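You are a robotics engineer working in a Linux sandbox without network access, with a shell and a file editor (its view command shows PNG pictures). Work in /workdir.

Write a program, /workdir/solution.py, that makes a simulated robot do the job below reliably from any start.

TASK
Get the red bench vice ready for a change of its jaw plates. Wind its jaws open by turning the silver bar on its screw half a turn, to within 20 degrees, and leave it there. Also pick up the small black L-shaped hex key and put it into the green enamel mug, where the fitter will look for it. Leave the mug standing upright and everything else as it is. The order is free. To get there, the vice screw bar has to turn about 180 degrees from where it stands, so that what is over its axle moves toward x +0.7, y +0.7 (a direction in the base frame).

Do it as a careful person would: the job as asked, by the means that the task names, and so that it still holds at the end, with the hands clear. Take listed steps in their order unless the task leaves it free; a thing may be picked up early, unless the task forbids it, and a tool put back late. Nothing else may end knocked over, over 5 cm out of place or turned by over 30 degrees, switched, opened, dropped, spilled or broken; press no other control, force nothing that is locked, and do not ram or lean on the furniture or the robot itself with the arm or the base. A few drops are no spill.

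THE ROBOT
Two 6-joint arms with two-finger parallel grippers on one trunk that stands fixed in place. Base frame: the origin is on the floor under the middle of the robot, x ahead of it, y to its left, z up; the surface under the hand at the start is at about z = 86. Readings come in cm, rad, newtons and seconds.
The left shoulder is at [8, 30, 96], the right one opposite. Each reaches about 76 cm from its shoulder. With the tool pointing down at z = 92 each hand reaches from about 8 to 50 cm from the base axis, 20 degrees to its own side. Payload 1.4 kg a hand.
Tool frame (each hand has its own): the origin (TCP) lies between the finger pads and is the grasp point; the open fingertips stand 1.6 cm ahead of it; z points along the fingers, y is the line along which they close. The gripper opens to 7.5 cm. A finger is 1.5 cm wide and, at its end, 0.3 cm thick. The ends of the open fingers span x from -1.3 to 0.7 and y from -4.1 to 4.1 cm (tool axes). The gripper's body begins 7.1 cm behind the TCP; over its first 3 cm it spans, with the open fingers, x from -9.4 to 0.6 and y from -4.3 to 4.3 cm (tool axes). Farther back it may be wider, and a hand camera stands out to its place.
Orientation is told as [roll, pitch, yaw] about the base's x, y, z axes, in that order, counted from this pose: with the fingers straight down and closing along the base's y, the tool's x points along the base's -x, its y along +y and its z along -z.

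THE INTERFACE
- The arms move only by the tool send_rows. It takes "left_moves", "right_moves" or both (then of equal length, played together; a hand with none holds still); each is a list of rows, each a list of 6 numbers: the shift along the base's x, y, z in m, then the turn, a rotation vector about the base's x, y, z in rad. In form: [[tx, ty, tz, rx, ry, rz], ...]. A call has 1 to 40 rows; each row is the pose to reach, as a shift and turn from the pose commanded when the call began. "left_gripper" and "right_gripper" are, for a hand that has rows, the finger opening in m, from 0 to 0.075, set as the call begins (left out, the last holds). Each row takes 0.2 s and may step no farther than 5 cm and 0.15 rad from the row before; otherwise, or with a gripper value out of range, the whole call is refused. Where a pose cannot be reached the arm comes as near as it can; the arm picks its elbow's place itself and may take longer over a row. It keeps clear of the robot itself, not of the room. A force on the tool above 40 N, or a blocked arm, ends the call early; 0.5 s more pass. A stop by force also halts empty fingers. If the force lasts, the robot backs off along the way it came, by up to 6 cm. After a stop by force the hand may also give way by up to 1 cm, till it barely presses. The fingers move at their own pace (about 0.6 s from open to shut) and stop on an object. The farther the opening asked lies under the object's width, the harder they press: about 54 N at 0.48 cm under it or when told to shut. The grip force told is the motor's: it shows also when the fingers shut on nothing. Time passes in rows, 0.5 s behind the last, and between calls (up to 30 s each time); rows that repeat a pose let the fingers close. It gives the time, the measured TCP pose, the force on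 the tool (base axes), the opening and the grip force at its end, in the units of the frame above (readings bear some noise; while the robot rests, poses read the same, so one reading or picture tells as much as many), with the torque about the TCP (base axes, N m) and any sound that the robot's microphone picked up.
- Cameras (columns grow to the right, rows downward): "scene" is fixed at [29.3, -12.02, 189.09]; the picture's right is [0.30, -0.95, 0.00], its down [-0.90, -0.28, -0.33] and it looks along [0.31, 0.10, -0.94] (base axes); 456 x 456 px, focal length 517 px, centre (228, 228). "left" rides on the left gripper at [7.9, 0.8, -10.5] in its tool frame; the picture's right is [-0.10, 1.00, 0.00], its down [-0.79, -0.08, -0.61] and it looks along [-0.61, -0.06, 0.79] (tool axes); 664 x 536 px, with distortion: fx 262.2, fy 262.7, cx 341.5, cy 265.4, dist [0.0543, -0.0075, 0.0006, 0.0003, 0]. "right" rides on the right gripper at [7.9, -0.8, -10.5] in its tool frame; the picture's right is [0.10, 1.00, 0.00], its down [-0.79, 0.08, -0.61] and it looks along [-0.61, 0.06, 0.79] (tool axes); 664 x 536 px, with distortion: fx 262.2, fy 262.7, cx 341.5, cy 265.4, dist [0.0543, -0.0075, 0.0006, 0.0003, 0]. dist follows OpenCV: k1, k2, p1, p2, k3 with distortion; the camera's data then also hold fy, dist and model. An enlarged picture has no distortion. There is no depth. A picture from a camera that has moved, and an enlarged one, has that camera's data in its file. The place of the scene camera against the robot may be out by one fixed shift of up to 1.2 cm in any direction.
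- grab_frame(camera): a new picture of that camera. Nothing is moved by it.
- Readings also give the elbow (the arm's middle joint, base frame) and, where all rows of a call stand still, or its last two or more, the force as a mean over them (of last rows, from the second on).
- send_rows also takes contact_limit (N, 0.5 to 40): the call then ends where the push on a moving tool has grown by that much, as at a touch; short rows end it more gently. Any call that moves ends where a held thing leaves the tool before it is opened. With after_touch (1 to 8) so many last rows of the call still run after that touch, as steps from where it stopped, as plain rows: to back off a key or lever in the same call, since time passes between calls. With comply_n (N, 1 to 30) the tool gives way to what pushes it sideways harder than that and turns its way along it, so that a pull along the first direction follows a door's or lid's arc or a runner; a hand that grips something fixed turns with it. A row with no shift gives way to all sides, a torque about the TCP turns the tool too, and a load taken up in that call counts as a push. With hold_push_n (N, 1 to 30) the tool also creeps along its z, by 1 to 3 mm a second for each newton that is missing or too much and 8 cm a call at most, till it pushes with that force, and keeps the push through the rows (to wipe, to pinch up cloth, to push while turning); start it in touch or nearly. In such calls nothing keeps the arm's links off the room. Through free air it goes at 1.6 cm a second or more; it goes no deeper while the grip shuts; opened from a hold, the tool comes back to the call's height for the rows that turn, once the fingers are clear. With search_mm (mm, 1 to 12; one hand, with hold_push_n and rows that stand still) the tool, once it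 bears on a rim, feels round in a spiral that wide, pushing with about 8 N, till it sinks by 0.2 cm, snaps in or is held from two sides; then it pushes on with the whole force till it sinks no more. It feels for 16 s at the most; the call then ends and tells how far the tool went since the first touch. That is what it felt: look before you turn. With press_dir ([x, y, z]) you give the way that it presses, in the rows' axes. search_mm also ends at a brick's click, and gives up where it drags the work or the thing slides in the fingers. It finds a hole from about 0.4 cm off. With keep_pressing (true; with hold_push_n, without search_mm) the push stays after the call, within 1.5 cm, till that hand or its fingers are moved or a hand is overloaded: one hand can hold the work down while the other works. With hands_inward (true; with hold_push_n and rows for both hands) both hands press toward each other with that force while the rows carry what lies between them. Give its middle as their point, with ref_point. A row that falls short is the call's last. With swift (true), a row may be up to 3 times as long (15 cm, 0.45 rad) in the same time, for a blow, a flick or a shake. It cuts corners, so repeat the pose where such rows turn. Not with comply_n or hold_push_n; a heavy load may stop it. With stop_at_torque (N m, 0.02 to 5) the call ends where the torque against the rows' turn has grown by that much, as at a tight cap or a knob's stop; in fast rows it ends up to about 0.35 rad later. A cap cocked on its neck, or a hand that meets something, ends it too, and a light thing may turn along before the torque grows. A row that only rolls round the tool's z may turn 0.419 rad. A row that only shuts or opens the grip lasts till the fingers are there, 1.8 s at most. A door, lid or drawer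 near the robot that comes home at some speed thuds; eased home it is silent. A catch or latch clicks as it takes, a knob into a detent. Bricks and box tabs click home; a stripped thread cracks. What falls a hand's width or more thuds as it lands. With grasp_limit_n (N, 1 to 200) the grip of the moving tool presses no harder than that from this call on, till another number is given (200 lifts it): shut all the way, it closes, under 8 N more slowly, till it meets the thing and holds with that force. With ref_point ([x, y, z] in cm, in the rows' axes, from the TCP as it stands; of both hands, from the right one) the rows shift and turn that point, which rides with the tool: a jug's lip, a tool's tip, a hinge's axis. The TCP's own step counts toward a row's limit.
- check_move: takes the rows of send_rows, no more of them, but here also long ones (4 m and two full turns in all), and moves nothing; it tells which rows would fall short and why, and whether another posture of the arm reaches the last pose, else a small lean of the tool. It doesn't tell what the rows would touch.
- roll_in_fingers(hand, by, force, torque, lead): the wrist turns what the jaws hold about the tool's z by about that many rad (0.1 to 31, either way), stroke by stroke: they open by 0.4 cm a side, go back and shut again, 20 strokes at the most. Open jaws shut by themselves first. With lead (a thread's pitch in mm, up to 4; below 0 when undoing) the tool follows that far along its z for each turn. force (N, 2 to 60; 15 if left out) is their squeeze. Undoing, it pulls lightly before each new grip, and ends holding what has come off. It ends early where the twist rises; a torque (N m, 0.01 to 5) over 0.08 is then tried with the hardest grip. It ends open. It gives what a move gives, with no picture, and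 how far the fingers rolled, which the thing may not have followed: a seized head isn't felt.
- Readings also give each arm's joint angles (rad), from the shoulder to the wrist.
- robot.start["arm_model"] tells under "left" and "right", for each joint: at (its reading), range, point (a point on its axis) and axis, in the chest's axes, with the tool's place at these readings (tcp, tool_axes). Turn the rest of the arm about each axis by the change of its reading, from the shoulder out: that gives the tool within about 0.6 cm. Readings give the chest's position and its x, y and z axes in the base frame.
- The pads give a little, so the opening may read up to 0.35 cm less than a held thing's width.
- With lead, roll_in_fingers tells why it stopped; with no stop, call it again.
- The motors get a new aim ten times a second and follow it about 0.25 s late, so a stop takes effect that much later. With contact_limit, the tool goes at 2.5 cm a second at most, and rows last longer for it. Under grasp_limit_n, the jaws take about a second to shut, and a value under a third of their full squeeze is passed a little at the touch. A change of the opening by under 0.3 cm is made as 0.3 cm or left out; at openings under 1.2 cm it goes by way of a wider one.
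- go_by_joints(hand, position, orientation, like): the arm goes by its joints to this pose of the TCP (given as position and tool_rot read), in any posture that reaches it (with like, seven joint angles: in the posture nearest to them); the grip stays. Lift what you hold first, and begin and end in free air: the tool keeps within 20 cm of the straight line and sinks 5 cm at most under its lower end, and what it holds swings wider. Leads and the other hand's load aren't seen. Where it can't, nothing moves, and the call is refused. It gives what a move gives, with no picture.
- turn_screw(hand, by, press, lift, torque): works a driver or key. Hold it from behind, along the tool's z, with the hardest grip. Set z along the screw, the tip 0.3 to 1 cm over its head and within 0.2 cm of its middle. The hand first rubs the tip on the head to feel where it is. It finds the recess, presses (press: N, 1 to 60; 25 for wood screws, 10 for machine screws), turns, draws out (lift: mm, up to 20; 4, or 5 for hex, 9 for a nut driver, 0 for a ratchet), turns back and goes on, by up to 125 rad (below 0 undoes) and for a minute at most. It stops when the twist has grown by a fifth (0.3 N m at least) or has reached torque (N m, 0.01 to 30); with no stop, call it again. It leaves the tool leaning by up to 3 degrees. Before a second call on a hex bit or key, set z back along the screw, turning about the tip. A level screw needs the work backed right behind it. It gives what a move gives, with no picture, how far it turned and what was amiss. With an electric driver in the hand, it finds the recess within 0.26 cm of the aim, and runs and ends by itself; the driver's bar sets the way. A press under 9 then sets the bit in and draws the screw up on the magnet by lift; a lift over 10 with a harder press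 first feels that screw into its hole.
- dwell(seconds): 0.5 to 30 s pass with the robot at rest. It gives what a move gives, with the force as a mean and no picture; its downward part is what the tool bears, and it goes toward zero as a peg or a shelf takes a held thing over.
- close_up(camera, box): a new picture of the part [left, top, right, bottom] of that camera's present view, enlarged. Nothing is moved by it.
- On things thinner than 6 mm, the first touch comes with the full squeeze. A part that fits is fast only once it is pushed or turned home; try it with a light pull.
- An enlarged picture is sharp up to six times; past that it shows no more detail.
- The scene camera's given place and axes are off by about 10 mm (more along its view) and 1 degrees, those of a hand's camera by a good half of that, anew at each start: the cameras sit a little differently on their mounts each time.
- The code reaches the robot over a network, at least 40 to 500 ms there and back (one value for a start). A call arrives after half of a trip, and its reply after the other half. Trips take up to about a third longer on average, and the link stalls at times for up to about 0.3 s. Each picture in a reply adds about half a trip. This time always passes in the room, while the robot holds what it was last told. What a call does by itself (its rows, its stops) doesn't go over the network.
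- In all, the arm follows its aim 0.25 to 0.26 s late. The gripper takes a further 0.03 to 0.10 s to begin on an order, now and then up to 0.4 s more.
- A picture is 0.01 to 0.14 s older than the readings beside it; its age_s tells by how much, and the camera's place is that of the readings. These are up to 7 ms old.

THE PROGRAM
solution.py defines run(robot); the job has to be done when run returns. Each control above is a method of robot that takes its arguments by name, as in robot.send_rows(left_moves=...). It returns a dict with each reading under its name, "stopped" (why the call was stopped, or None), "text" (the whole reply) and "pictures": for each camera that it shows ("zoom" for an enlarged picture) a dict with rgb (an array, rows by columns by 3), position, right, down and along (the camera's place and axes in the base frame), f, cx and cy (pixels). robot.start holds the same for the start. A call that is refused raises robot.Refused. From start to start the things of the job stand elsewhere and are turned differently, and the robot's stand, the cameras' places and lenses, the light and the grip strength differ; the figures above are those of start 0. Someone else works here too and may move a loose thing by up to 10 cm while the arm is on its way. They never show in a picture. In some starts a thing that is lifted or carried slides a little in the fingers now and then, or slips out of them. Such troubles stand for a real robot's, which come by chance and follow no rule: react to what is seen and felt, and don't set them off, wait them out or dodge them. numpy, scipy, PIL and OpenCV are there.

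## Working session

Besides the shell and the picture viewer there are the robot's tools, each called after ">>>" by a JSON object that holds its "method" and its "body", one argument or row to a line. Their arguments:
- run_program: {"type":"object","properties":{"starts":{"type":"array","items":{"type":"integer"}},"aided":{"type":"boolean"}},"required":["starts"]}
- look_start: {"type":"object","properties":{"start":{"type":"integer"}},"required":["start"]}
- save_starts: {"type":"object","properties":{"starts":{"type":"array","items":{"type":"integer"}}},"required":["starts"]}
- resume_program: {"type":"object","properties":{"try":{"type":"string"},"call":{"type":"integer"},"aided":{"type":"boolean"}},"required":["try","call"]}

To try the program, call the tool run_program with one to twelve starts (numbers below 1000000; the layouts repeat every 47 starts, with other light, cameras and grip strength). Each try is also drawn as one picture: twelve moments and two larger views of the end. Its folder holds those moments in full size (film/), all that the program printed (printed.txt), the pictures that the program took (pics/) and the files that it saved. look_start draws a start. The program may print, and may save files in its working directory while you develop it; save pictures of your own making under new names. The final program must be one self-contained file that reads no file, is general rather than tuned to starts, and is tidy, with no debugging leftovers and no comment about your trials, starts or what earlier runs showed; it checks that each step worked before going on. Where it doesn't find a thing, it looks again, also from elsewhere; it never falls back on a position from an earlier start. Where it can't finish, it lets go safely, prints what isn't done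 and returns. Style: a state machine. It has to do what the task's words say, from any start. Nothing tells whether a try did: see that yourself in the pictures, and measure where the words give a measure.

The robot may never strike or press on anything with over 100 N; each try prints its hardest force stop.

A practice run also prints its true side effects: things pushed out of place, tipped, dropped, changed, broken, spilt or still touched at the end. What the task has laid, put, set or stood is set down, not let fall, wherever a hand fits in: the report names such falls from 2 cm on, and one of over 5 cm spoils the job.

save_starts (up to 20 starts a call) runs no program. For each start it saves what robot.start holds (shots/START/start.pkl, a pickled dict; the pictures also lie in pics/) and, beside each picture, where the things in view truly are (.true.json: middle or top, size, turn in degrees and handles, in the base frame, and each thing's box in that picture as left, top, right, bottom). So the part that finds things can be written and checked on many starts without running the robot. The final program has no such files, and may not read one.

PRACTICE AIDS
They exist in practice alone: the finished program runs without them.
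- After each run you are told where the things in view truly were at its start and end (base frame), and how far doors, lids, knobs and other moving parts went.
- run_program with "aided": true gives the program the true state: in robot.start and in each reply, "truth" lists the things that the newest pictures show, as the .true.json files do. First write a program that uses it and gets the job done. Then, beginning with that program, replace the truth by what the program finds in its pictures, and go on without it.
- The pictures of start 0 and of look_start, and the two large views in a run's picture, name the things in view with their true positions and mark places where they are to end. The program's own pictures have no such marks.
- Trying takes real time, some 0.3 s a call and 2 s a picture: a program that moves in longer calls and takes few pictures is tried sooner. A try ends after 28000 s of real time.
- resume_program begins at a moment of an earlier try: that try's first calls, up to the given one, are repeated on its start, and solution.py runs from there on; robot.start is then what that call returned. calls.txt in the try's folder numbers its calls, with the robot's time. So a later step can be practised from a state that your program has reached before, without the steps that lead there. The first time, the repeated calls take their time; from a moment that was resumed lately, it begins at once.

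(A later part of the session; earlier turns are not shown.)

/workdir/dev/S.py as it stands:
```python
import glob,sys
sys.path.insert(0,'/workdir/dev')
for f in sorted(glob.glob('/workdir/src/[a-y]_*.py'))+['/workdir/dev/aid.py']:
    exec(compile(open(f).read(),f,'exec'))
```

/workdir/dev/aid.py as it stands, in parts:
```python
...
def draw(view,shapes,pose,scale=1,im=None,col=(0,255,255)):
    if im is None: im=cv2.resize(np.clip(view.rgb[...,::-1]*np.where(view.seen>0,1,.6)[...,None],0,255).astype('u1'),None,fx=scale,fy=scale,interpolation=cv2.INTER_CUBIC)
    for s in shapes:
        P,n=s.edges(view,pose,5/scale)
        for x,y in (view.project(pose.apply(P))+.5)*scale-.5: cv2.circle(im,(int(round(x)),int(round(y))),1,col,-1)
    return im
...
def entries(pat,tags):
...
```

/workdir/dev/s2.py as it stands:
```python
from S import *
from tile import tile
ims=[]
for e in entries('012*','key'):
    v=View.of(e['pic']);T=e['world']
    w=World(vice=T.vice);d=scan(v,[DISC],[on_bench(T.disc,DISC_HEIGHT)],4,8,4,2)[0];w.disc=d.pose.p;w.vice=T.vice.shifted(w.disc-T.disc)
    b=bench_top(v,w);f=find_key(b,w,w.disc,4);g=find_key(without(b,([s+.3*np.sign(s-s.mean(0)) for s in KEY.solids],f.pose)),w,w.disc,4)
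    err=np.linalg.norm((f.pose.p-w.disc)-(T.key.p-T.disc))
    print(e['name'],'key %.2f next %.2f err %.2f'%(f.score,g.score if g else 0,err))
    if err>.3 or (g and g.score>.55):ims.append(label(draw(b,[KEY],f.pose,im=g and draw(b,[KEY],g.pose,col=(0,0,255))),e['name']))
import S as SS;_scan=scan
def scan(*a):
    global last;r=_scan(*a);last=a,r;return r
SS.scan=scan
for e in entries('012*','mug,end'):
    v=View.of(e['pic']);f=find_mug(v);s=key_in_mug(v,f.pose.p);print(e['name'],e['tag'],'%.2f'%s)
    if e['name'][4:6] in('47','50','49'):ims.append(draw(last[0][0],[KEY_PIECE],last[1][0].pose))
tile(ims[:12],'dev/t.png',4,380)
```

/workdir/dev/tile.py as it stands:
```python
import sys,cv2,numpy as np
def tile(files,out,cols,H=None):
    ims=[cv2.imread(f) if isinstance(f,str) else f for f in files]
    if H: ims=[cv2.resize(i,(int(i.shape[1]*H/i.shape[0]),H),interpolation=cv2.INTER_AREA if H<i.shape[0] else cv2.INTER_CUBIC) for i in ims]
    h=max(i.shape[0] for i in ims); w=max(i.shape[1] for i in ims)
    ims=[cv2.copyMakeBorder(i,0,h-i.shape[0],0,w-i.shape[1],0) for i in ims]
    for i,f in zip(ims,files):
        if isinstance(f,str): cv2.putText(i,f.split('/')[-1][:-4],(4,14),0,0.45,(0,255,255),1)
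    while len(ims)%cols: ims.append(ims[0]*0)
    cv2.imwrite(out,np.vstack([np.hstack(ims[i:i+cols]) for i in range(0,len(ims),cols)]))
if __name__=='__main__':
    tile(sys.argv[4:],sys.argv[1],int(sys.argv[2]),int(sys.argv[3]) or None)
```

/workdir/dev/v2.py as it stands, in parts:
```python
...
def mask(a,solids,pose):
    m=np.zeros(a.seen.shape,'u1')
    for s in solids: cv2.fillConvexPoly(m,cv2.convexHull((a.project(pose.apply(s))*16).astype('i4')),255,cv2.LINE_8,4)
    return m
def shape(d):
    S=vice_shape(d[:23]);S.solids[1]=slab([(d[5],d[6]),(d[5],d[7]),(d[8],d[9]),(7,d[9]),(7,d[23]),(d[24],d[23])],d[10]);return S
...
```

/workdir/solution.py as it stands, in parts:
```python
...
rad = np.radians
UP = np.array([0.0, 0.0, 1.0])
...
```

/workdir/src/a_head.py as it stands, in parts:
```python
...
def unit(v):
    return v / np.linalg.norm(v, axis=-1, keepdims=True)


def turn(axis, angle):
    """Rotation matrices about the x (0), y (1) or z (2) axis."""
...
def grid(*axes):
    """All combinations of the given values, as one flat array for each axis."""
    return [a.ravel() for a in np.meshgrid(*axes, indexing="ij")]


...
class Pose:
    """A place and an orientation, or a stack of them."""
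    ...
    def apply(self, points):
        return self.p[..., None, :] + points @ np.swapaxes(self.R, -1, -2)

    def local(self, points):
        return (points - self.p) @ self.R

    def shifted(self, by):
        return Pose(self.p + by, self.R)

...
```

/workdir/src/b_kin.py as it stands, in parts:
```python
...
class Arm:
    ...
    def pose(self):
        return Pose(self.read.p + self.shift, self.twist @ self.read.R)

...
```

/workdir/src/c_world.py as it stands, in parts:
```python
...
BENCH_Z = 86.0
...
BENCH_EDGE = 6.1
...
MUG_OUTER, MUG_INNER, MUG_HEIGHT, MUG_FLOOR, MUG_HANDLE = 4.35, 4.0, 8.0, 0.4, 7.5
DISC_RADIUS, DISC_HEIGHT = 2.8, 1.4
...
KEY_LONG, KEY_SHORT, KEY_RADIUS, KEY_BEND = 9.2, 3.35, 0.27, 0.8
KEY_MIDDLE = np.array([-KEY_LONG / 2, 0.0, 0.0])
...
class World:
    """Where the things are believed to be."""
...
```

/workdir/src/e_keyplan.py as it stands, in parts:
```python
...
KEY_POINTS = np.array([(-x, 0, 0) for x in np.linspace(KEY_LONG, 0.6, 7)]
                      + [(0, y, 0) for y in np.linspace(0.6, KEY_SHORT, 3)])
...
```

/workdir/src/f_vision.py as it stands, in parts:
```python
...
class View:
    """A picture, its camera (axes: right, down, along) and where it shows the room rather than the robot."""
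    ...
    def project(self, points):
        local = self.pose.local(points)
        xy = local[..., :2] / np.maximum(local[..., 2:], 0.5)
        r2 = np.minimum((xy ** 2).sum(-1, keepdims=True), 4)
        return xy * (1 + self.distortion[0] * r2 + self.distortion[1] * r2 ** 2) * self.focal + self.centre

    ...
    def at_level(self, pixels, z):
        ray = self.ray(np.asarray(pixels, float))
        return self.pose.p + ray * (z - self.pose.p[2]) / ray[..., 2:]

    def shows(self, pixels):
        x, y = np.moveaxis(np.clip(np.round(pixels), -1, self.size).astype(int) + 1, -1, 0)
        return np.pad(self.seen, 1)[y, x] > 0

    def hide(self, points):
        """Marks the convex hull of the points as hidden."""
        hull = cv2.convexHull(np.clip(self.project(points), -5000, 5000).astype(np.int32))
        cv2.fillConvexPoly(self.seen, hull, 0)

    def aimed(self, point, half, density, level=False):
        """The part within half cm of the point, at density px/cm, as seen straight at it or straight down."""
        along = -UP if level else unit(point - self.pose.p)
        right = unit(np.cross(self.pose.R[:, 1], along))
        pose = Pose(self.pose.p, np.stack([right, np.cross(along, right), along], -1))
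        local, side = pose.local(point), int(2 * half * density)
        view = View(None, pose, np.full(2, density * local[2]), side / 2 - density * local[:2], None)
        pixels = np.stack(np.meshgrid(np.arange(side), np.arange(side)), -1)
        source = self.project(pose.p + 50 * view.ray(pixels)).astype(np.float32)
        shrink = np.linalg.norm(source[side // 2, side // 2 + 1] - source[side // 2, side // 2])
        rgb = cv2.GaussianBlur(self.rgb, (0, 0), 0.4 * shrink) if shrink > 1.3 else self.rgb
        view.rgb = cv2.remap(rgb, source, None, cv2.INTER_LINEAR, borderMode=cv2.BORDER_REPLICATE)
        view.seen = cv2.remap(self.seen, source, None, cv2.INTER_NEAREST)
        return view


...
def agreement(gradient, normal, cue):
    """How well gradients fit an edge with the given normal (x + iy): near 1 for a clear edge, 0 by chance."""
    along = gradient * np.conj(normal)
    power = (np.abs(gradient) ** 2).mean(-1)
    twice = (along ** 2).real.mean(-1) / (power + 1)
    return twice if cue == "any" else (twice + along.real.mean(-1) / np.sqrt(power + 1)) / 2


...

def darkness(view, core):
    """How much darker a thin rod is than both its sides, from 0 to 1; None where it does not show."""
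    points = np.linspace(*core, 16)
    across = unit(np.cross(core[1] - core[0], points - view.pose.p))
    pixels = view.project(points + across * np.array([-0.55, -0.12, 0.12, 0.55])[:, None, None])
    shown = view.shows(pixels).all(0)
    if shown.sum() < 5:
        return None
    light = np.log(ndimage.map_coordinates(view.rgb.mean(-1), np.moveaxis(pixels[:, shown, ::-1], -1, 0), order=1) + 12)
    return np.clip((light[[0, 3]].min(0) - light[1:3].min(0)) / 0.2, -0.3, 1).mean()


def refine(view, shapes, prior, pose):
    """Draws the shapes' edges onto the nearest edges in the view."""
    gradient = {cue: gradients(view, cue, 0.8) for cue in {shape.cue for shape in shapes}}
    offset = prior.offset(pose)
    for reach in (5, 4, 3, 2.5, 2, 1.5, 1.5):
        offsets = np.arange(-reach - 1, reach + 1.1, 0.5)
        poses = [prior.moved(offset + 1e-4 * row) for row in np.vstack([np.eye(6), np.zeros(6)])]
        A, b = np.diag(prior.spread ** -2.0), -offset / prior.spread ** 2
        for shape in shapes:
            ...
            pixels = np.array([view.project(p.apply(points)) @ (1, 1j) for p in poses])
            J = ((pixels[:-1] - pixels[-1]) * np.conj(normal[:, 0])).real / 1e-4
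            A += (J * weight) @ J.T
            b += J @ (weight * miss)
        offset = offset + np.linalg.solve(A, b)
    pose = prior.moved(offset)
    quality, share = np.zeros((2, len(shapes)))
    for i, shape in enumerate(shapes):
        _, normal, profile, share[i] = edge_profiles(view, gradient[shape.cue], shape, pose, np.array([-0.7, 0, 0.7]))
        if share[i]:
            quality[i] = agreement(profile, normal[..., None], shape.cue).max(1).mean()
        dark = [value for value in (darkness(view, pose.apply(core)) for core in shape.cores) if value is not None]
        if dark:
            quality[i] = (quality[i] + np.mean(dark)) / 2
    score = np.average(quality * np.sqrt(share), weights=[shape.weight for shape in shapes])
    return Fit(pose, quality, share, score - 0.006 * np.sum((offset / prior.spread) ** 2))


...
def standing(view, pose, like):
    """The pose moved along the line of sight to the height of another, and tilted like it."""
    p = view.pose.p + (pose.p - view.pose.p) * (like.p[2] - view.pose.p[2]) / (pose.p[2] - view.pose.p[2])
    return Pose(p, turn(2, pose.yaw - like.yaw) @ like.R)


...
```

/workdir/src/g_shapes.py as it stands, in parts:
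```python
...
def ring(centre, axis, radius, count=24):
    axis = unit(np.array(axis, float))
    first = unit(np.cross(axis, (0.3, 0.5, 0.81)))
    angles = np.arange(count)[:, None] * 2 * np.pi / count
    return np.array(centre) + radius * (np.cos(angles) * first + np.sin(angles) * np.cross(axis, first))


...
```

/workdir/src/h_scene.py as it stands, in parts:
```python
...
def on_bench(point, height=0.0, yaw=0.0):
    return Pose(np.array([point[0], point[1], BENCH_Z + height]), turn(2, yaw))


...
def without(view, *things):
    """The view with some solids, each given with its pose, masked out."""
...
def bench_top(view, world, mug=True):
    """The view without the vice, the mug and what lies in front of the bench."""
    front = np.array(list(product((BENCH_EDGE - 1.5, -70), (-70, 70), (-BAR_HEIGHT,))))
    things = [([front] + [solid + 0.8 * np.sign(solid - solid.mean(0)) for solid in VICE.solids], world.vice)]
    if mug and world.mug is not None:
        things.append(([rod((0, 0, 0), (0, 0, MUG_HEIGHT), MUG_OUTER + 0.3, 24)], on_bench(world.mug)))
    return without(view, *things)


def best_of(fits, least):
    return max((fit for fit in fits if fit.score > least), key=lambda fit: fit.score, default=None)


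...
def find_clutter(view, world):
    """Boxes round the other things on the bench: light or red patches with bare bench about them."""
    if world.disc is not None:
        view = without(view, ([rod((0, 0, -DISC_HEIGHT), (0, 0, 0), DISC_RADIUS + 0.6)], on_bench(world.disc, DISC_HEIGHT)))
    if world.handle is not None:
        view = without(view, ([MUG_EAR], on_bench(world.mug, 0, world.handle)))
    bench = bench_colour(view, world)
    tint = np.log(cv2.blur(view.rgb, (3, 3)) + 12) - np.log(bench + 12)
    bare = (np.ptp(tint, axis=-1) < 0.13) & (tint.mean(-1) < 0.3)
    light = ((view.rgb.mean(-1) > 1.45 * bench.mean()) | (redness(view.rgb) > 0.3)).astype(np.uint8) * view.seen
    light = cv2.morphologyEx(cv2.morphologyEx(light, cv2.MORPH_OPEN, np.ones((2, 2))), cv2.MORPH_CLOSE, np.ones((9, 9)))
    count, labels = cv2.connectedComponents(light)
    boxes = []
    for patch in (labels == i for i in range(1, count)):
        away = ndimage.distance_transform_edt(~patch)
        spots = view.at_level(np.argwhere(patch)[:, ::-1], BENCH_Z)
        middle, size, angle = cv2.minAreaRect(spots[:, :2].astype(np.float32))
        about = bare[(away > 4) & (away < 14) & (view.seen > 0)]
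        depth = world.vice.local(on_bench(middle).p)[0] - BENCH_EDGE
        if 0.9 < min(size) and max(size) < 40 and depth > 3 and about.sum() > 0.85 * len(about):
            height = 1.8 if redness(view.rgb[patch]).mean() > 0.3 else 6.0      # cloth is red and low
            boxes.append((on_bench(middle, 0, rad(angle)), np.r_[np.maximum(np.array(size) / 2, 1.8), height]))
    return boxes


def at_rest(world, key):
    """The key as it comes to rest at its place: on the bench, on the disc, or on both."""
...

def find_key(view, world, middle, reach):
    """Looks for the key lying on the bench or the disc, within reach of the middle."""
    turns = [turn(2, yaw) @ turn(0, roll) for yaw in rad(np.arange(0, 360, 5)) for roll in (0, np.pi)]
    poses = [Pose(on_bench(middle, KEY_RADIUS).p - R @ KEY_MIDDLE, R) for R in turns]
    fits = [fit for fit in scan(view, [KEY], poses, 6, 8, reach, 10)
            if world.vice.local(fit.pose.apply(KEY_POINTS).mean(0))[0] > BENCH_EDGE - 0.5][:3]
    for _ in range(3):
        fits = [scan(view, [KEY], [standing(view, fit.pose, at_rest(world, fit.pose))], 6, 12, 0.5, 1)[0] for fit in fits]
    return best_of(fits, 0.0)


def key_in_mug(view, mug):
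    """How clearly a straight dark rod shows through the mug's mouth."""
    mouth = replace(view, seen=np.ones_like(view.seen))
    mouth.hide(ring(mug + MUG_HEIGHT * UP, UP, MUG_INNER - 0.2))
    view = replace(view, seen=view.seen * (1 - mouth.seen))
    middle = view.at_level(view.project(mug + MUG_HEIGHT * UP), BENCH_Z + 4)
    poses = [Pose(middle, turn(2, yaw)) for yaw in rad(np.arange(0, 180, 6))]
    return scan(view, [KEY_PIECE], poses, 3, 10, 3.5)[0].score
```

View /workdir/dev/t.png

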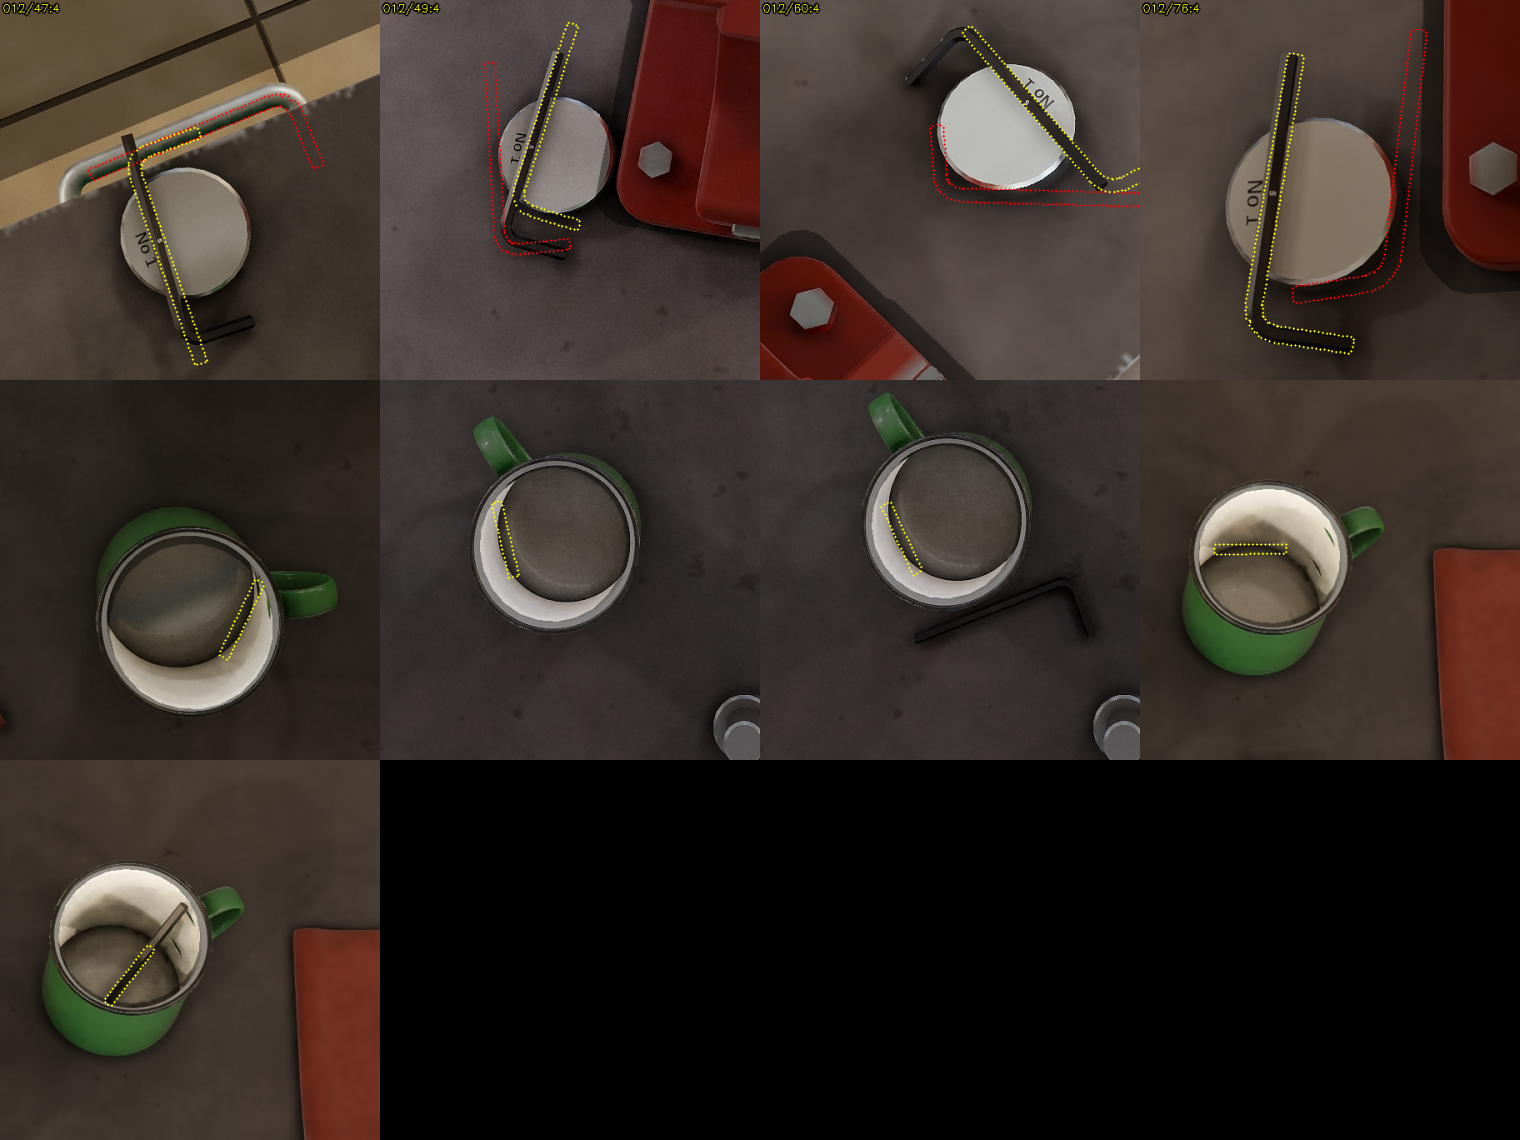

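```bash
cd /workdir && python3 - <<'E'
s=open('src/f_vision.py').read()
a=s.index("def darkness(");b=s.index("def refine(")
s=s[:a]+'''def darkness(view, core):
    """How much darker a thin rod is than both its sides, from 0 to 1; a middling value where it is hidden."""
    points = np.linspace(*core, 16)
    across = unit(np.cross(core[1] - core[0], points - view.pose.p))
    pixels = view.project(points + across * np.array([-0.48, -0.12, 0.12, 0.48])[:, None, None])
    light = np.log(ndimage.map_coordinates(view.rgb.mean(-1), np.moveaxis(pixels[..., ::-1], -1, 0), order=1) + 12)
    contrast = np.clip((light[[0, 3]].min(0) - light[1:3].min(0) - 0.03) / 0.22, -0.4, 1)
    return np.where(view.shows(pixels).all(0), contrast, 0.4).mean()


'''+s[b:]
s=s.replace('''        dark = [value for value in (darkness(view, pose.apply(core)) for core in shape.cores) if value is not None]
        if dark:
            quality[i] = (quality[i] + np.mean(dark)) / 2
''','''        if shape.cores:
            quality[i] = (quality[i] + np.mean([darkness(view, pose.apply(core)) for core in shape.cores])) / 2
''')
open('src/f_vision.py','w').write(s)
s=open('src/h_scene.py').read()
a=s.index('def find_key(')
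s=s[:a]+'''def find_key(view, world, middle, reach):
    """Looks for the key lying on the bench or the disc, within reach of the middle."""
    yaw, roll = grid(rad(np.arange(0, 360, 5)), rad([0, -25, 180, 205]))
    poses = [Pose(on_bench(middle, KEY_RADIUS).p - R @ KEY_MIDDLE, R) for R in turn(2, yaw) @ turn(0, roll)]
    fits = scan(view, [KEY], poses, 6, 8, reach, 16)
    for keep in (8, 4, 2):
        fits = [fit for fit in fits if world.vice.local(fit.pose.apply(KEY_POINTS[[3, -1]]))[:, 0].min() > BENCH_EDGE - 1]
        fits = [scan(view, [KEY], [standing(view, fit.pose, at_rest(world, fit.pose))], 6, 12, 0.6, 1)[0]
                for fit in sorted(fits, key=lambda fit: -fit.score)[:keep]]
    return best_of(fits, 0.0)


def key_in_mug(view, mug):
    """How clearly a straight dark rod shows through the mug's mouth, away from the dark edge of its floor."""
    mouth = np.zeros_like(view.seen)
    cv2.fillConvexPoly(mouth, view.project(ring(mug + MUG_HEIGHT * UP, UP, MUG_INNER - 0.2)).astype(np.int32), 1)
    edge = view.project(ring(mug + 0.7 * UP, UP, MUG_INNER - 0.4)).astype(np.int32)
    cv2.polylines(mouth, [edge], True, 0, int(np.ptp(edge[:, 0]) / 12))
    view = replace(view, seen=view.seen * mouth)
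    middle = view.at_level(view.project(mug + MUG_HEIGHT * UP), BENCH_Z + 4)
    poses = [Pose(middle, turn(2, yaw)) for yaw in rad(np.arange(0, 180, 6))]
    return scan(view, [KEY_PIECE], poses, 3, 10, 3.5)[0].score


'''
open('src/h_scene.py','w').write(s)
E
time python3 dev/s2.py | paste - - - -
```

```text
012/47:4 key 0.69 next 0.37 err 8.30	012/48:4 key 0.86 next 0.43 err 0.16	012/49:4 key 0.77 next 0.43 err 0.53	012/50:4 key 0.80 next 0.42 err 0.07
012/52:4 key 0.84 next 0.37 err 0.14	012/55:4 key 0.87 next 0.39 err 0.12	012/56:4 key 0.84 next 0.44 err 0.06	012/59:4 key 0.80 next 0.47 err 0.11
012/60:4 key 0.77 next 0.42 err 0.12	012/63:4 key 0.73 next 0.50 err 0.06	012/69:4 key 0.82 next 0.34 err 0.05	012/76:4 key 0.90 next 0.51 err 0.17
012/47:5 mug 0.34	012/48:5 mug 0.35	012/49:5 mug 0.35	012/49:14 end 0.33
012/50:5 mug 0.31	012/50:14 end 0.81	012/52:5 mug 0.33	012/55:5 mug 0.38
012/56:5 mug 0.33	012/56:14 end 0.86	012/59:5 mug 0.36	012/63:5 mug 0.35
012/69:5 mug 0.36	012/69:14 end 0.85	012/76:5 mug 0.33	012/76:14 end 0.89
real	0m33.822s
user	0m32.616s
sys	0m1.721s
```

```bash
cd /workdir && sed -i 's/product((BENCH_EDGE - 1.5, -70)/product((BENCH_EDGE, -70)/' src/h_scene.py && sed -i "s/if err>.3 or (g and g.score>.55)/if err>.15 or '47' in e['name']/; s/for e in entries('012\*','mug,end'):/for e in []:/" dev/s2.py && python3 dev/s2.py | paste - - - -
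```

```text
012/47:4 key 0.60 next 0.36 err 1.65	012/48:4 key 0.86 next 0.43 err 0.16	012/49:4 key 0.77 next 0.43 err 0.53	012/50:4 key 0.80 next 0.31 err 0.07
012/52:4 key 0.84 next 0.37 err 0.14	012/55:4 key 0.87 next 0.39 err 0.12	012/56:4 key 0.84 next 0.44 err 0.06	012/59:4 key 0.75 next 0.44 err 0.10
012/60:4 key 0.77 next 0.42 err 0.12	012/63:4 key 0.73 next 0.50 err 0.06	012/69:4 key 0.82 next 0.34 err 0.05	012/76:4 key 0.90 next 0.51 err 0.17
```

View /workdir/dev/t.png

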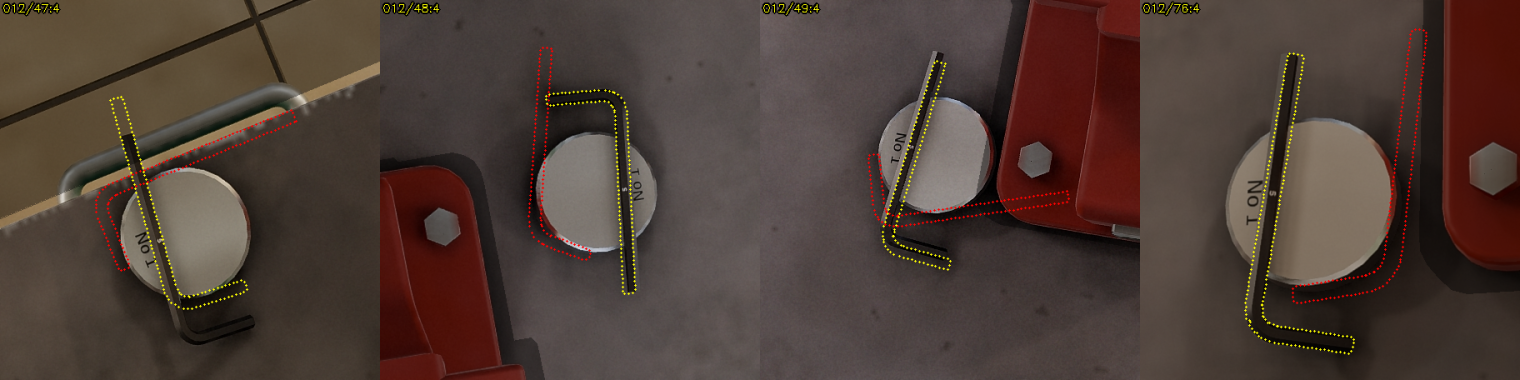

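```bash
cd /workdir && cat > dev/s3.py <<'E'
from S import *
import S as SS
for e in entries('012_start47,012_start49','key'):
    v=View.of(e['pic']);T=e['world']
    w=World(vice=T.vice);d=scan(v,[DISC],[on_bench(T.disc,DISC_HEIGHT)],4,8,4,2)[0];w.disc=d.pose.p;w.vice=T.vice.shifted(w.disc-T.disc)
    b=bench_top(v,w);k=T.key.shifted(w.disc-T.disc)
    f=scan(b,[KEY],[k],6,12,.1,1)[0];print(f.quality,f.share,f.score,f.pose.p-k.p,[darkness(b,f.pose.apply(c)) for c in KEY.cores])
    def sc(*a):
        r=scan(*a);print(' ',[('%.2f'%x.score,'%.1f'%np.linalg.norm((x.pose.p-k.p)[:2])) for x in r]) if len(r)>1 else print('%.2f'%r[0].score,r[0].pose.p-k.p,end=' ;');return r
    SS.scan=sc;f=find_key(b,w,w.disc,4);SS.scan=scan;print();print(f.quality,f.share,[darkness(b,f.pose.apply(c)) for c in KEY.cores])
E
python3 dev/s3.py
```

```text
[0.57] [0.88] 0.5360558122557458 [-0.05  0.08  0.  ] [np.float32(0.5105922), np.float32(0.05898963)]
  [('0.64', '1.5'), ('0.62', '7.3'), ('0.61', '1.6'), ('0.59', '7.4'), ('0.59', '0.2'), ('0.58', '7.4'), ('0.57', '0.4'), ('0.55', '0.5'), ('0.54', '7.3'), ('0.54', '7.3'), ('0.53', '7.7'), ('0.51', '8.3'), ('0.49', '7.7'), ('0.48', '7.5'), ('0.40', '7.3'), ('0.36', '8.6')]
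0.59 [-1.02  1.31 -0.  ] ;0.55 [-4.66  5.71  0.02] ;0.60 [-1.02  1.31 -0.  ] ;0.54 [-4.66  5.71  0.02] ;0.53 [ 0.19 -0.23 -0.03] ;0.54 [-4.66  5.71  0.02] ;0.57 [ 0.21  0.21 -0.03] ;0.50 [ 0.48 -0.08 -0.03] ;0.60 [-1.02  1.3   0.02] ;0.60 [-1.02  1.31  0.02] ;0.50 [ 0.47 -0.09 -0.03] ;0.55 [-4.66  5.72  0.02] ;0.60 [-1.02  1.3   0.02] ;0.60 [-1.01  1.3   0.02] ;
[0.69] [0.76] [np.float32(0.6271083), np.float32(0.81312835)]
[0.71] [1.] 0.7060502186545798 [ 0.1  -0.02  0.  ] [np.float32(0.892944), np.float32(0.23089829)]
  [('0.91', '0.1'), ('0.90', '0.0'), ('0.84', '0.5'), ('0.83', '0.3'), ('0.76', '1.6'), ('0.76', '1.5'), ('0.63', '7.5'), ('0.53', '0.3'), ('0.53', '9.5'), ('0.52', '9.9'), ('0.49', '9.3'), ('0.48', '0.6'), ('0.48', '0.1'), ('0.48', '9.5'), ('0.48', '10.2'), ('0.45', '8.9')]
0.75 [ 0.49 -0.2  -0.03] ;0.76 [ 0.49 -0.19 -0.03] ;0.77 [ 0.5  -0.19 -0.03] ;0.83 [ 0.23  0.09 -0.03] ;0.67 [-0.8   1.26 -0.  ] ;0.65 [-0.79  1.3  -0.  ] ;0.59 [-4.58  5.87 -0.  ] ;0.76 [ 0.49 -0.19 -0.03] ;0.74 [-0.01  0.41 -0.03] ;0.77 [ 0.49 -0.19 -0.03] ;0.77 [ 0.49 -0.19 -0.03] ;0.77 [ 0.49 -0.19 -0.03] ;0.77 [ 0.49 -0.19 -0.03] ;0.76 [ 0.49 -0.19 -0.03] ;
[0.77] [1.] [np.float32(0.9303818), np.float32(0.825)]
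```

```bash
cd /workdir && cat > dev/s4.py <<'E'
from S import *
from tile import tile
ims=[]
for e in entries('012_start47,012_start49','key'):
    v=View.of(e['pic']);T=e['world']
    d=scan(v,[DISC],[on_bench(T.disc,DISC_HEIGHT)],4,8,4,2)[0];k=T.key.shifted(d.pose.p-T.disc)
    for P in ((0,2,0),(-1.5,0,0),(-5,0,0)):
        a=np.array([1,0,0]) if P[0]==0 else np.array([0,1,0])
        px_=v.project(k.apply(np.array(P)+np.arange(-.8,.81,.1)[:,None]*a));print(ndimage.map_coordinates(v.rgb.mean(-1),px_.T[::-1],order=1).round().astype(int))
    a=v.aimed(k.p,4,50);a.rgb=a.rgb*2.5;ims+=[draw(a,[],k),draw(a,[KEY],k)]
tile(ims,'dev/t.png',4)
E
python3 dev/s4.py
```

```text
[18 19 21 20 24  9 23 22 21  4 10 22 24 27 31 34 38]
[38 35 32 29 28 26 65 61 58 35 33 31 13 13 13 14 14]
[ 41  28  39  56  17  38  71  63  64  39  44  41 106  99 101 105 109]
[39 37 34 37 33 33  2  9 30 29 30 12 31 34 40 45 54]
[ 57  55  51  49  46  38 122 111   9  29  30  13  26  25  25  24  26]
[117 112 108 107  94  92 123 125  17  28  24  11  79  78  79  91  95]
```

View /workdir/dev/t.png

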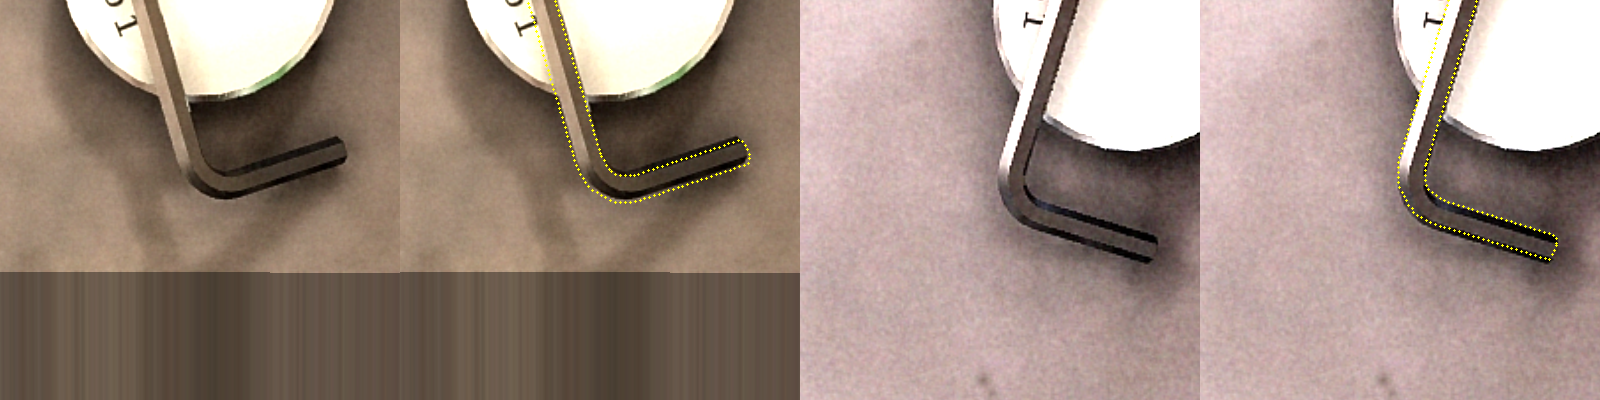

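```bash
cd /workdir && python3 - <<'E'
s=open('src/f_vision.py').read()
a=s.index("def darkness(");b=s.index("def refine(")
s=s[:a]+'''def thinness(view, core):
    """How clearly a thin rod stands out from both its sides, up to 1; a middling value where it is hidden."""
    points = np.linspace(*core, 24)
    across = unit(np.cross(core[1] - core[0], points - view.pose.p))
    pixels = view.project(points + across * np.r_[-0.48, 0.48, np.linspace(-0.27, 0.27, 7)][:, None, None])
    light = np.log(ndimage.map_coordinates(view.rgb.mean(-1), np.moveaxis(pixels[..., ::-1], -1, 0), order=1) + 12)
    light = ndimage.uniform_filter1d(light, 4, axis=1)
    contrast = np.maximum(light[:2].min(0) - light[2:].min(0), light[2:].max(0) - light[:2].max(0))
    return np.where(view.shows(pixels).all(0), np.clip((contrast - 0.06) / 0.22, -0.3, 1), 0.4).mean()


'''+s[b:]
s=s.replace("darkness(view, pose","thinness(view, pose")
s=s.replace('''pose, np.array([-0.7, 0, 0.7]))
        if share[i]:
            quality[i] = agreement(profile, normal[..., None], shape.cue).max(1).mean()
''','''pose, np.array([-3, 3, -0.8, 0, 0.8]))
        if share[i]:
            slope = np.linalg.norm((profile * np.conj(normal[..., None])).real, axis=-1) + 1e-3
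            sharp = np.clip(1.4 * (1 - slope[:, :2].min(1) / slope[:, 2:].max(1)), 0, 1)
            quality[i] = (agreement(profile[:, 2:], normal[..., None], shape.cue).max(1) * sharp).mean()
''')
s=s.replace('''    return twice if cue == "any" else (twice + along.real.mean(-1) / np.sqrt(power + 1)) / 2''','''    signed = {"any": 0.0, "dark": 0.3}.get(cue, 0.5)
    return (1 - signed) * twice + signed * along.real.mean(-1) / np.sqrt(power + 1)''')
s=s.replace('''    def aimed(self''','''    def hide_line(self, points, width):
        """Marks a band of this width along the closed line through the points as hidden."""
        thickness = max(int(width * self.focal[0] / self.pose.local(points[0])[2]), 1)
        cv2.polylines(self.seen, [self.project(points).astype(np.int32)], True, 0, thickness)

    def aimed(self''')
open('src/f_vision.py','w').write(s)
s=open('src/h_scene.py').read()
s=s.replace('''    edge = view.project(ring(mug + 0.7 * UP, UP, MUG_INNER - 0.4)).astype(np.int32)
    cv2.polylines(mouth, [edge], True, 0, int(np.ptp(edge[:, 0]) / 12))
    view = replace(view, seen=view.seen * mouth)
''','''    view = replace(view, seen=view.seen * mouth)
    view.hide_line(ring(mug + 0.7 * UP, UP, MUG_INNER - 0.4), 0.6)
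''')
s=s.replace('''    yaw, roll = grid(''','''    if world.disc is not None:
        view = without(view)
        for depth in (0.0, DISC_HEIGHT / 2, DISC_HEIGHT):
            edge = ring(world.disc - depth * UP, UP, DISC_RADIUS)
            view.hide_line(edge if depth == 0 else edge[(edge - world.disc)[:, :2] @ (view.pose.p - world.disc)[:2] > 0], 0.3)
    yaw, roll = grid(''')
open('src/h_scene.py','w').write(s)
E
sed -i 's/True, 0, thickness/len(points) == 24, 0, thickness/' src/f_vision.py
python3 - <<'E'
s=open('/workdir/src/h_scene.py').read()
a=s.index("        view = without(view)\n        for depth");b=s.index("    yaw, roll = grid(")
s=s[:a]+'''        top = view.mask(ring(world.disc, UP, DISC_RADIUS - 0.25))
        body = view.mask(rod(world.disc, world.disc - DISC_HEIGHT * UP, DISC_RADIUS + 0.15, 24))
        view = replace(view, seen=view.seen & (top | ~body))
'''+s[b:]
a=s.index("    mouth = np.zeros_like");b=s.index("    middle = view.at_level(view.project(mug")
s=s[:a]+'''    mouth, wall, floor = (view.mask(ring(mug + z * UP, UP, MUG_INNER - inset))
                          for z, inset in ((MUG_HEIGHT, 0.2), (0.7, 0.1), (0.7, 0.7)))
    view = replace(view, seen=view.seen & mouth & (floor | ~wall))
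'''+s[b:]
open('/workdir/src/h_scene.py','w').write(s)
s=open('/workdir/src/f_vision.py').read()
a=s.index("    def hide(self");b=s.index("    def aimed(")
s=s[:a]+'''    def mask(self, points):
        """The pixels within the convex hull of the points."""
        hull = cv2.convexHull(np.clip(self.project(points), -5000, 5000).astype(np.int32))
        return cv2.fillConvexPoly(np.zeros_like(self.seen), hull, 1) > 0

    def hide(self, points):
        self.seen[self.mask(points)] = 0

'''+s[b:]
open('/workdir/src/f_vision.py','w').write(s)
E
sed -i "s/for e in \[\]:/for e in entries('012*','mug,end'):/" dev/s2.py;python3 dev/s2.py | paste - - - -;  python3 dev/h1.py | cut -c1-102 | grep -v /59; python3 dev/s1.py 0 5 7 25 40 44
```

```text
012/47:4 key 0.68 next 0.28 err 0.30	012/48:4 key 0.85 next 0.22 err 0.16	012/49:4 key 0.73 next 0.29 err 0.26	012/50:4 key 0.77 next 0.21 err 0.07
012/52:4 key 0.86 next 0.24 err 0.14	012/55:4 key 0.86 next 0.25 err 0.12	012/56:4 key 0.86 next 0.36 err 0.05	012/59:4 key 0.73 next 0.30 err 0.10
012/60:4 key 0.75 next 0.22 err 0.12	012/63:4 key 0.75 next 0.22 err 0.06	012/69:4 key 0.80 next 0.22 err 0.05	012/76:4 key 0.86 next 0.23 err 0.16
012/47:5 mug 0.31	012/48:5 mug 0.31	012/49:5 mug 0.33	012/49:14 end 0.32
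012/50:5 mug 0.27	012/50:14 end 0.84	012/52:5 mug 0.36	012/55:5 mug 0.33
012/56:5 mug 0.32	012/56:14 end 0.85	012/59:5 mug 0.34	012/63:5 mug 0.36
012/69:5 mug 0.34	012/69:14 end 0.84	012/76:5 mug 0.32	012/76:14 end 0.88
012/47:7 look r cal 0.58 [0.76 0.85] [1. 1.] shift [-0.3   0.15  0.32] twist [ 2.13 -4.2  -0.39] in to
012/47:9 at r cal 0.58 [0.76 0.86] [1. 1.] shift [-0.52  0.44  0.49] twist [ 2.03 -5.01 -0.43] in tool
012/48:7 look l cal 0.68 [0.83 0.57] [1. 1.] shift [-0.05  0.3  -0.8 ] twist [4.66 0.26 0.3 ] in tool 
012/48:9 at l cal 0.68 [0.38 0.68] [0.86 0.92] shift [-0.68  0.64 -1.05] twist [-5.52 -6.58  0.5 ] in 
012/49:7 look r cal 0.63 [0.72 0.66] [1. 1.] shift [-0.12  0.14 -0.  ] twist [ 0.71  1.44 -0.87] in to
012/49:9 at r cal 0.63 [0.6 0.6] [1.   0.93] shift [ 0.09  0.31 -0.02] twist [-1.64  2.95  1.59] in to
012/50:7 look r cal 0.72 [0.61 0.64] [1. 1.] shift [ 0.27 -0.42  0.  ] twist [-0.84  2.33  1.48] in to
012/50:9 at r cal 0.72 [0.68 0.54] [0.9  0.66] shift [-0.77  0.12  0.08] twist [-3.01  3.09 -1.21] in 
012/52:7 look r cal 0.82 [0.93 0.46] [1.   0.34] shift [ 0.02 -1.09 -0.98] twist [-0.6   2.34  1.62] i
012/52:9 at r cal 0.82 [0.46 0.59] [0.94 0.38] shift [ 0.05  0.72 -1.8 ] twist [ 1.77 -1.24 -2.66] in 
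012/55:7 look r cal 0.71 [0.48 0.71] [1. 1.] shift [ 0.16 -0.69  1.55] twist [ 2.57 -5.46 -2.2 ] in to
012/55:9 at r cal 0.71 [0.4 0.6] [0.96 0.95] shift [-0.18 -0.35  1.41] twist [ 2.05 -6.82 -3.21] in to
012/56:7 look l cal 0.65 [0.95 0.7 ] [0.98 1.  ] shift [ 0.33  0.22 -0.13] twist [0.07 3.2  0.77] in t
012/56:9 at l cal 0.65 [0.97 0.65] [1.   0.95] shift [-0.02  0.06 -0.12] twist [-1.    4.09 -0.04] in 
012/63:7 look l cal 0.73 [0.64 0.63] [1. 1.] shift [-0.23  0.62 -0.75] twist [ 9.68  2.26 -1.06] in to
012/63:9 at l cal 0.73 [0.54 0.68] [1.   0.85] shift [-0.9   0.5  -0.92] twist [6.23 0.91 1.25] in too
012/69:7 look r cal 0.53 [0.74 0.87] [1. 1.] shift [-0.17  0.09  0.76] twist [ 1.92 -4.59 -2.12] in to
012/69:9 at r cal 0.53 [0.69 0.89] [1. 1.] shift [-0.49  0.25  0.92] twist [ 2.38 -3.52 -0.09] in tool
012/76:7 look l cal 0.54 [0.62 0.7 ] [1. 1.] shift [-0.12  0.07 -0.01] twist [2.79 1.52 0.4 ] in tool 
012/76:9 at l cal 0.54 [0.72 0.52] [0.84 0.52] shift [ 0.1   1.09 -0.24] twist [-0.37  2.75 -0.32] in 
 0 vice 0.60 [ 0.46 -0.62] -0.2 | mug 0.84 [0.86 0.83] [ 0.49 -1.3 ] -3 | disc 0.83 [ 0.41 -1.05] 1s
 5 vice 0.58 [1.53 1.24] -0.4 | mug 0.80 [0.8 0.8] [1.61 1.31] 1 | disc 0.76 [1.75 1.4 ] 1s
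 7 vice 0.69 [-0.43  1.06]  0.3 | mug 0.58 [0.03 0.91] [-0.28  1.06] 0 | disc 0.85 [-0.12  1.06] 1s
25 vice 0.66 [-3.45  0.2 ]  0.8 | mug 0.74 [0.61 0.82] [-2.76 -0.18] 2 | disc 0.60 [-3.28 -0.67] 1s
40 vice 0.60 [ 0.14 -0.33] -0.3 | mug 0.79 [0.72 0.88] [ 0.64 -0.31] 1 | disc 0.86 [ 0.79 -0.55] 1s
44 vice 0.64 [-1.74  0.21] -1.5 | mug 0.55 [0.67 0.88] [-1.36  0.62] 0 | disc 0.80 [-1.76  0.48] 1s
```

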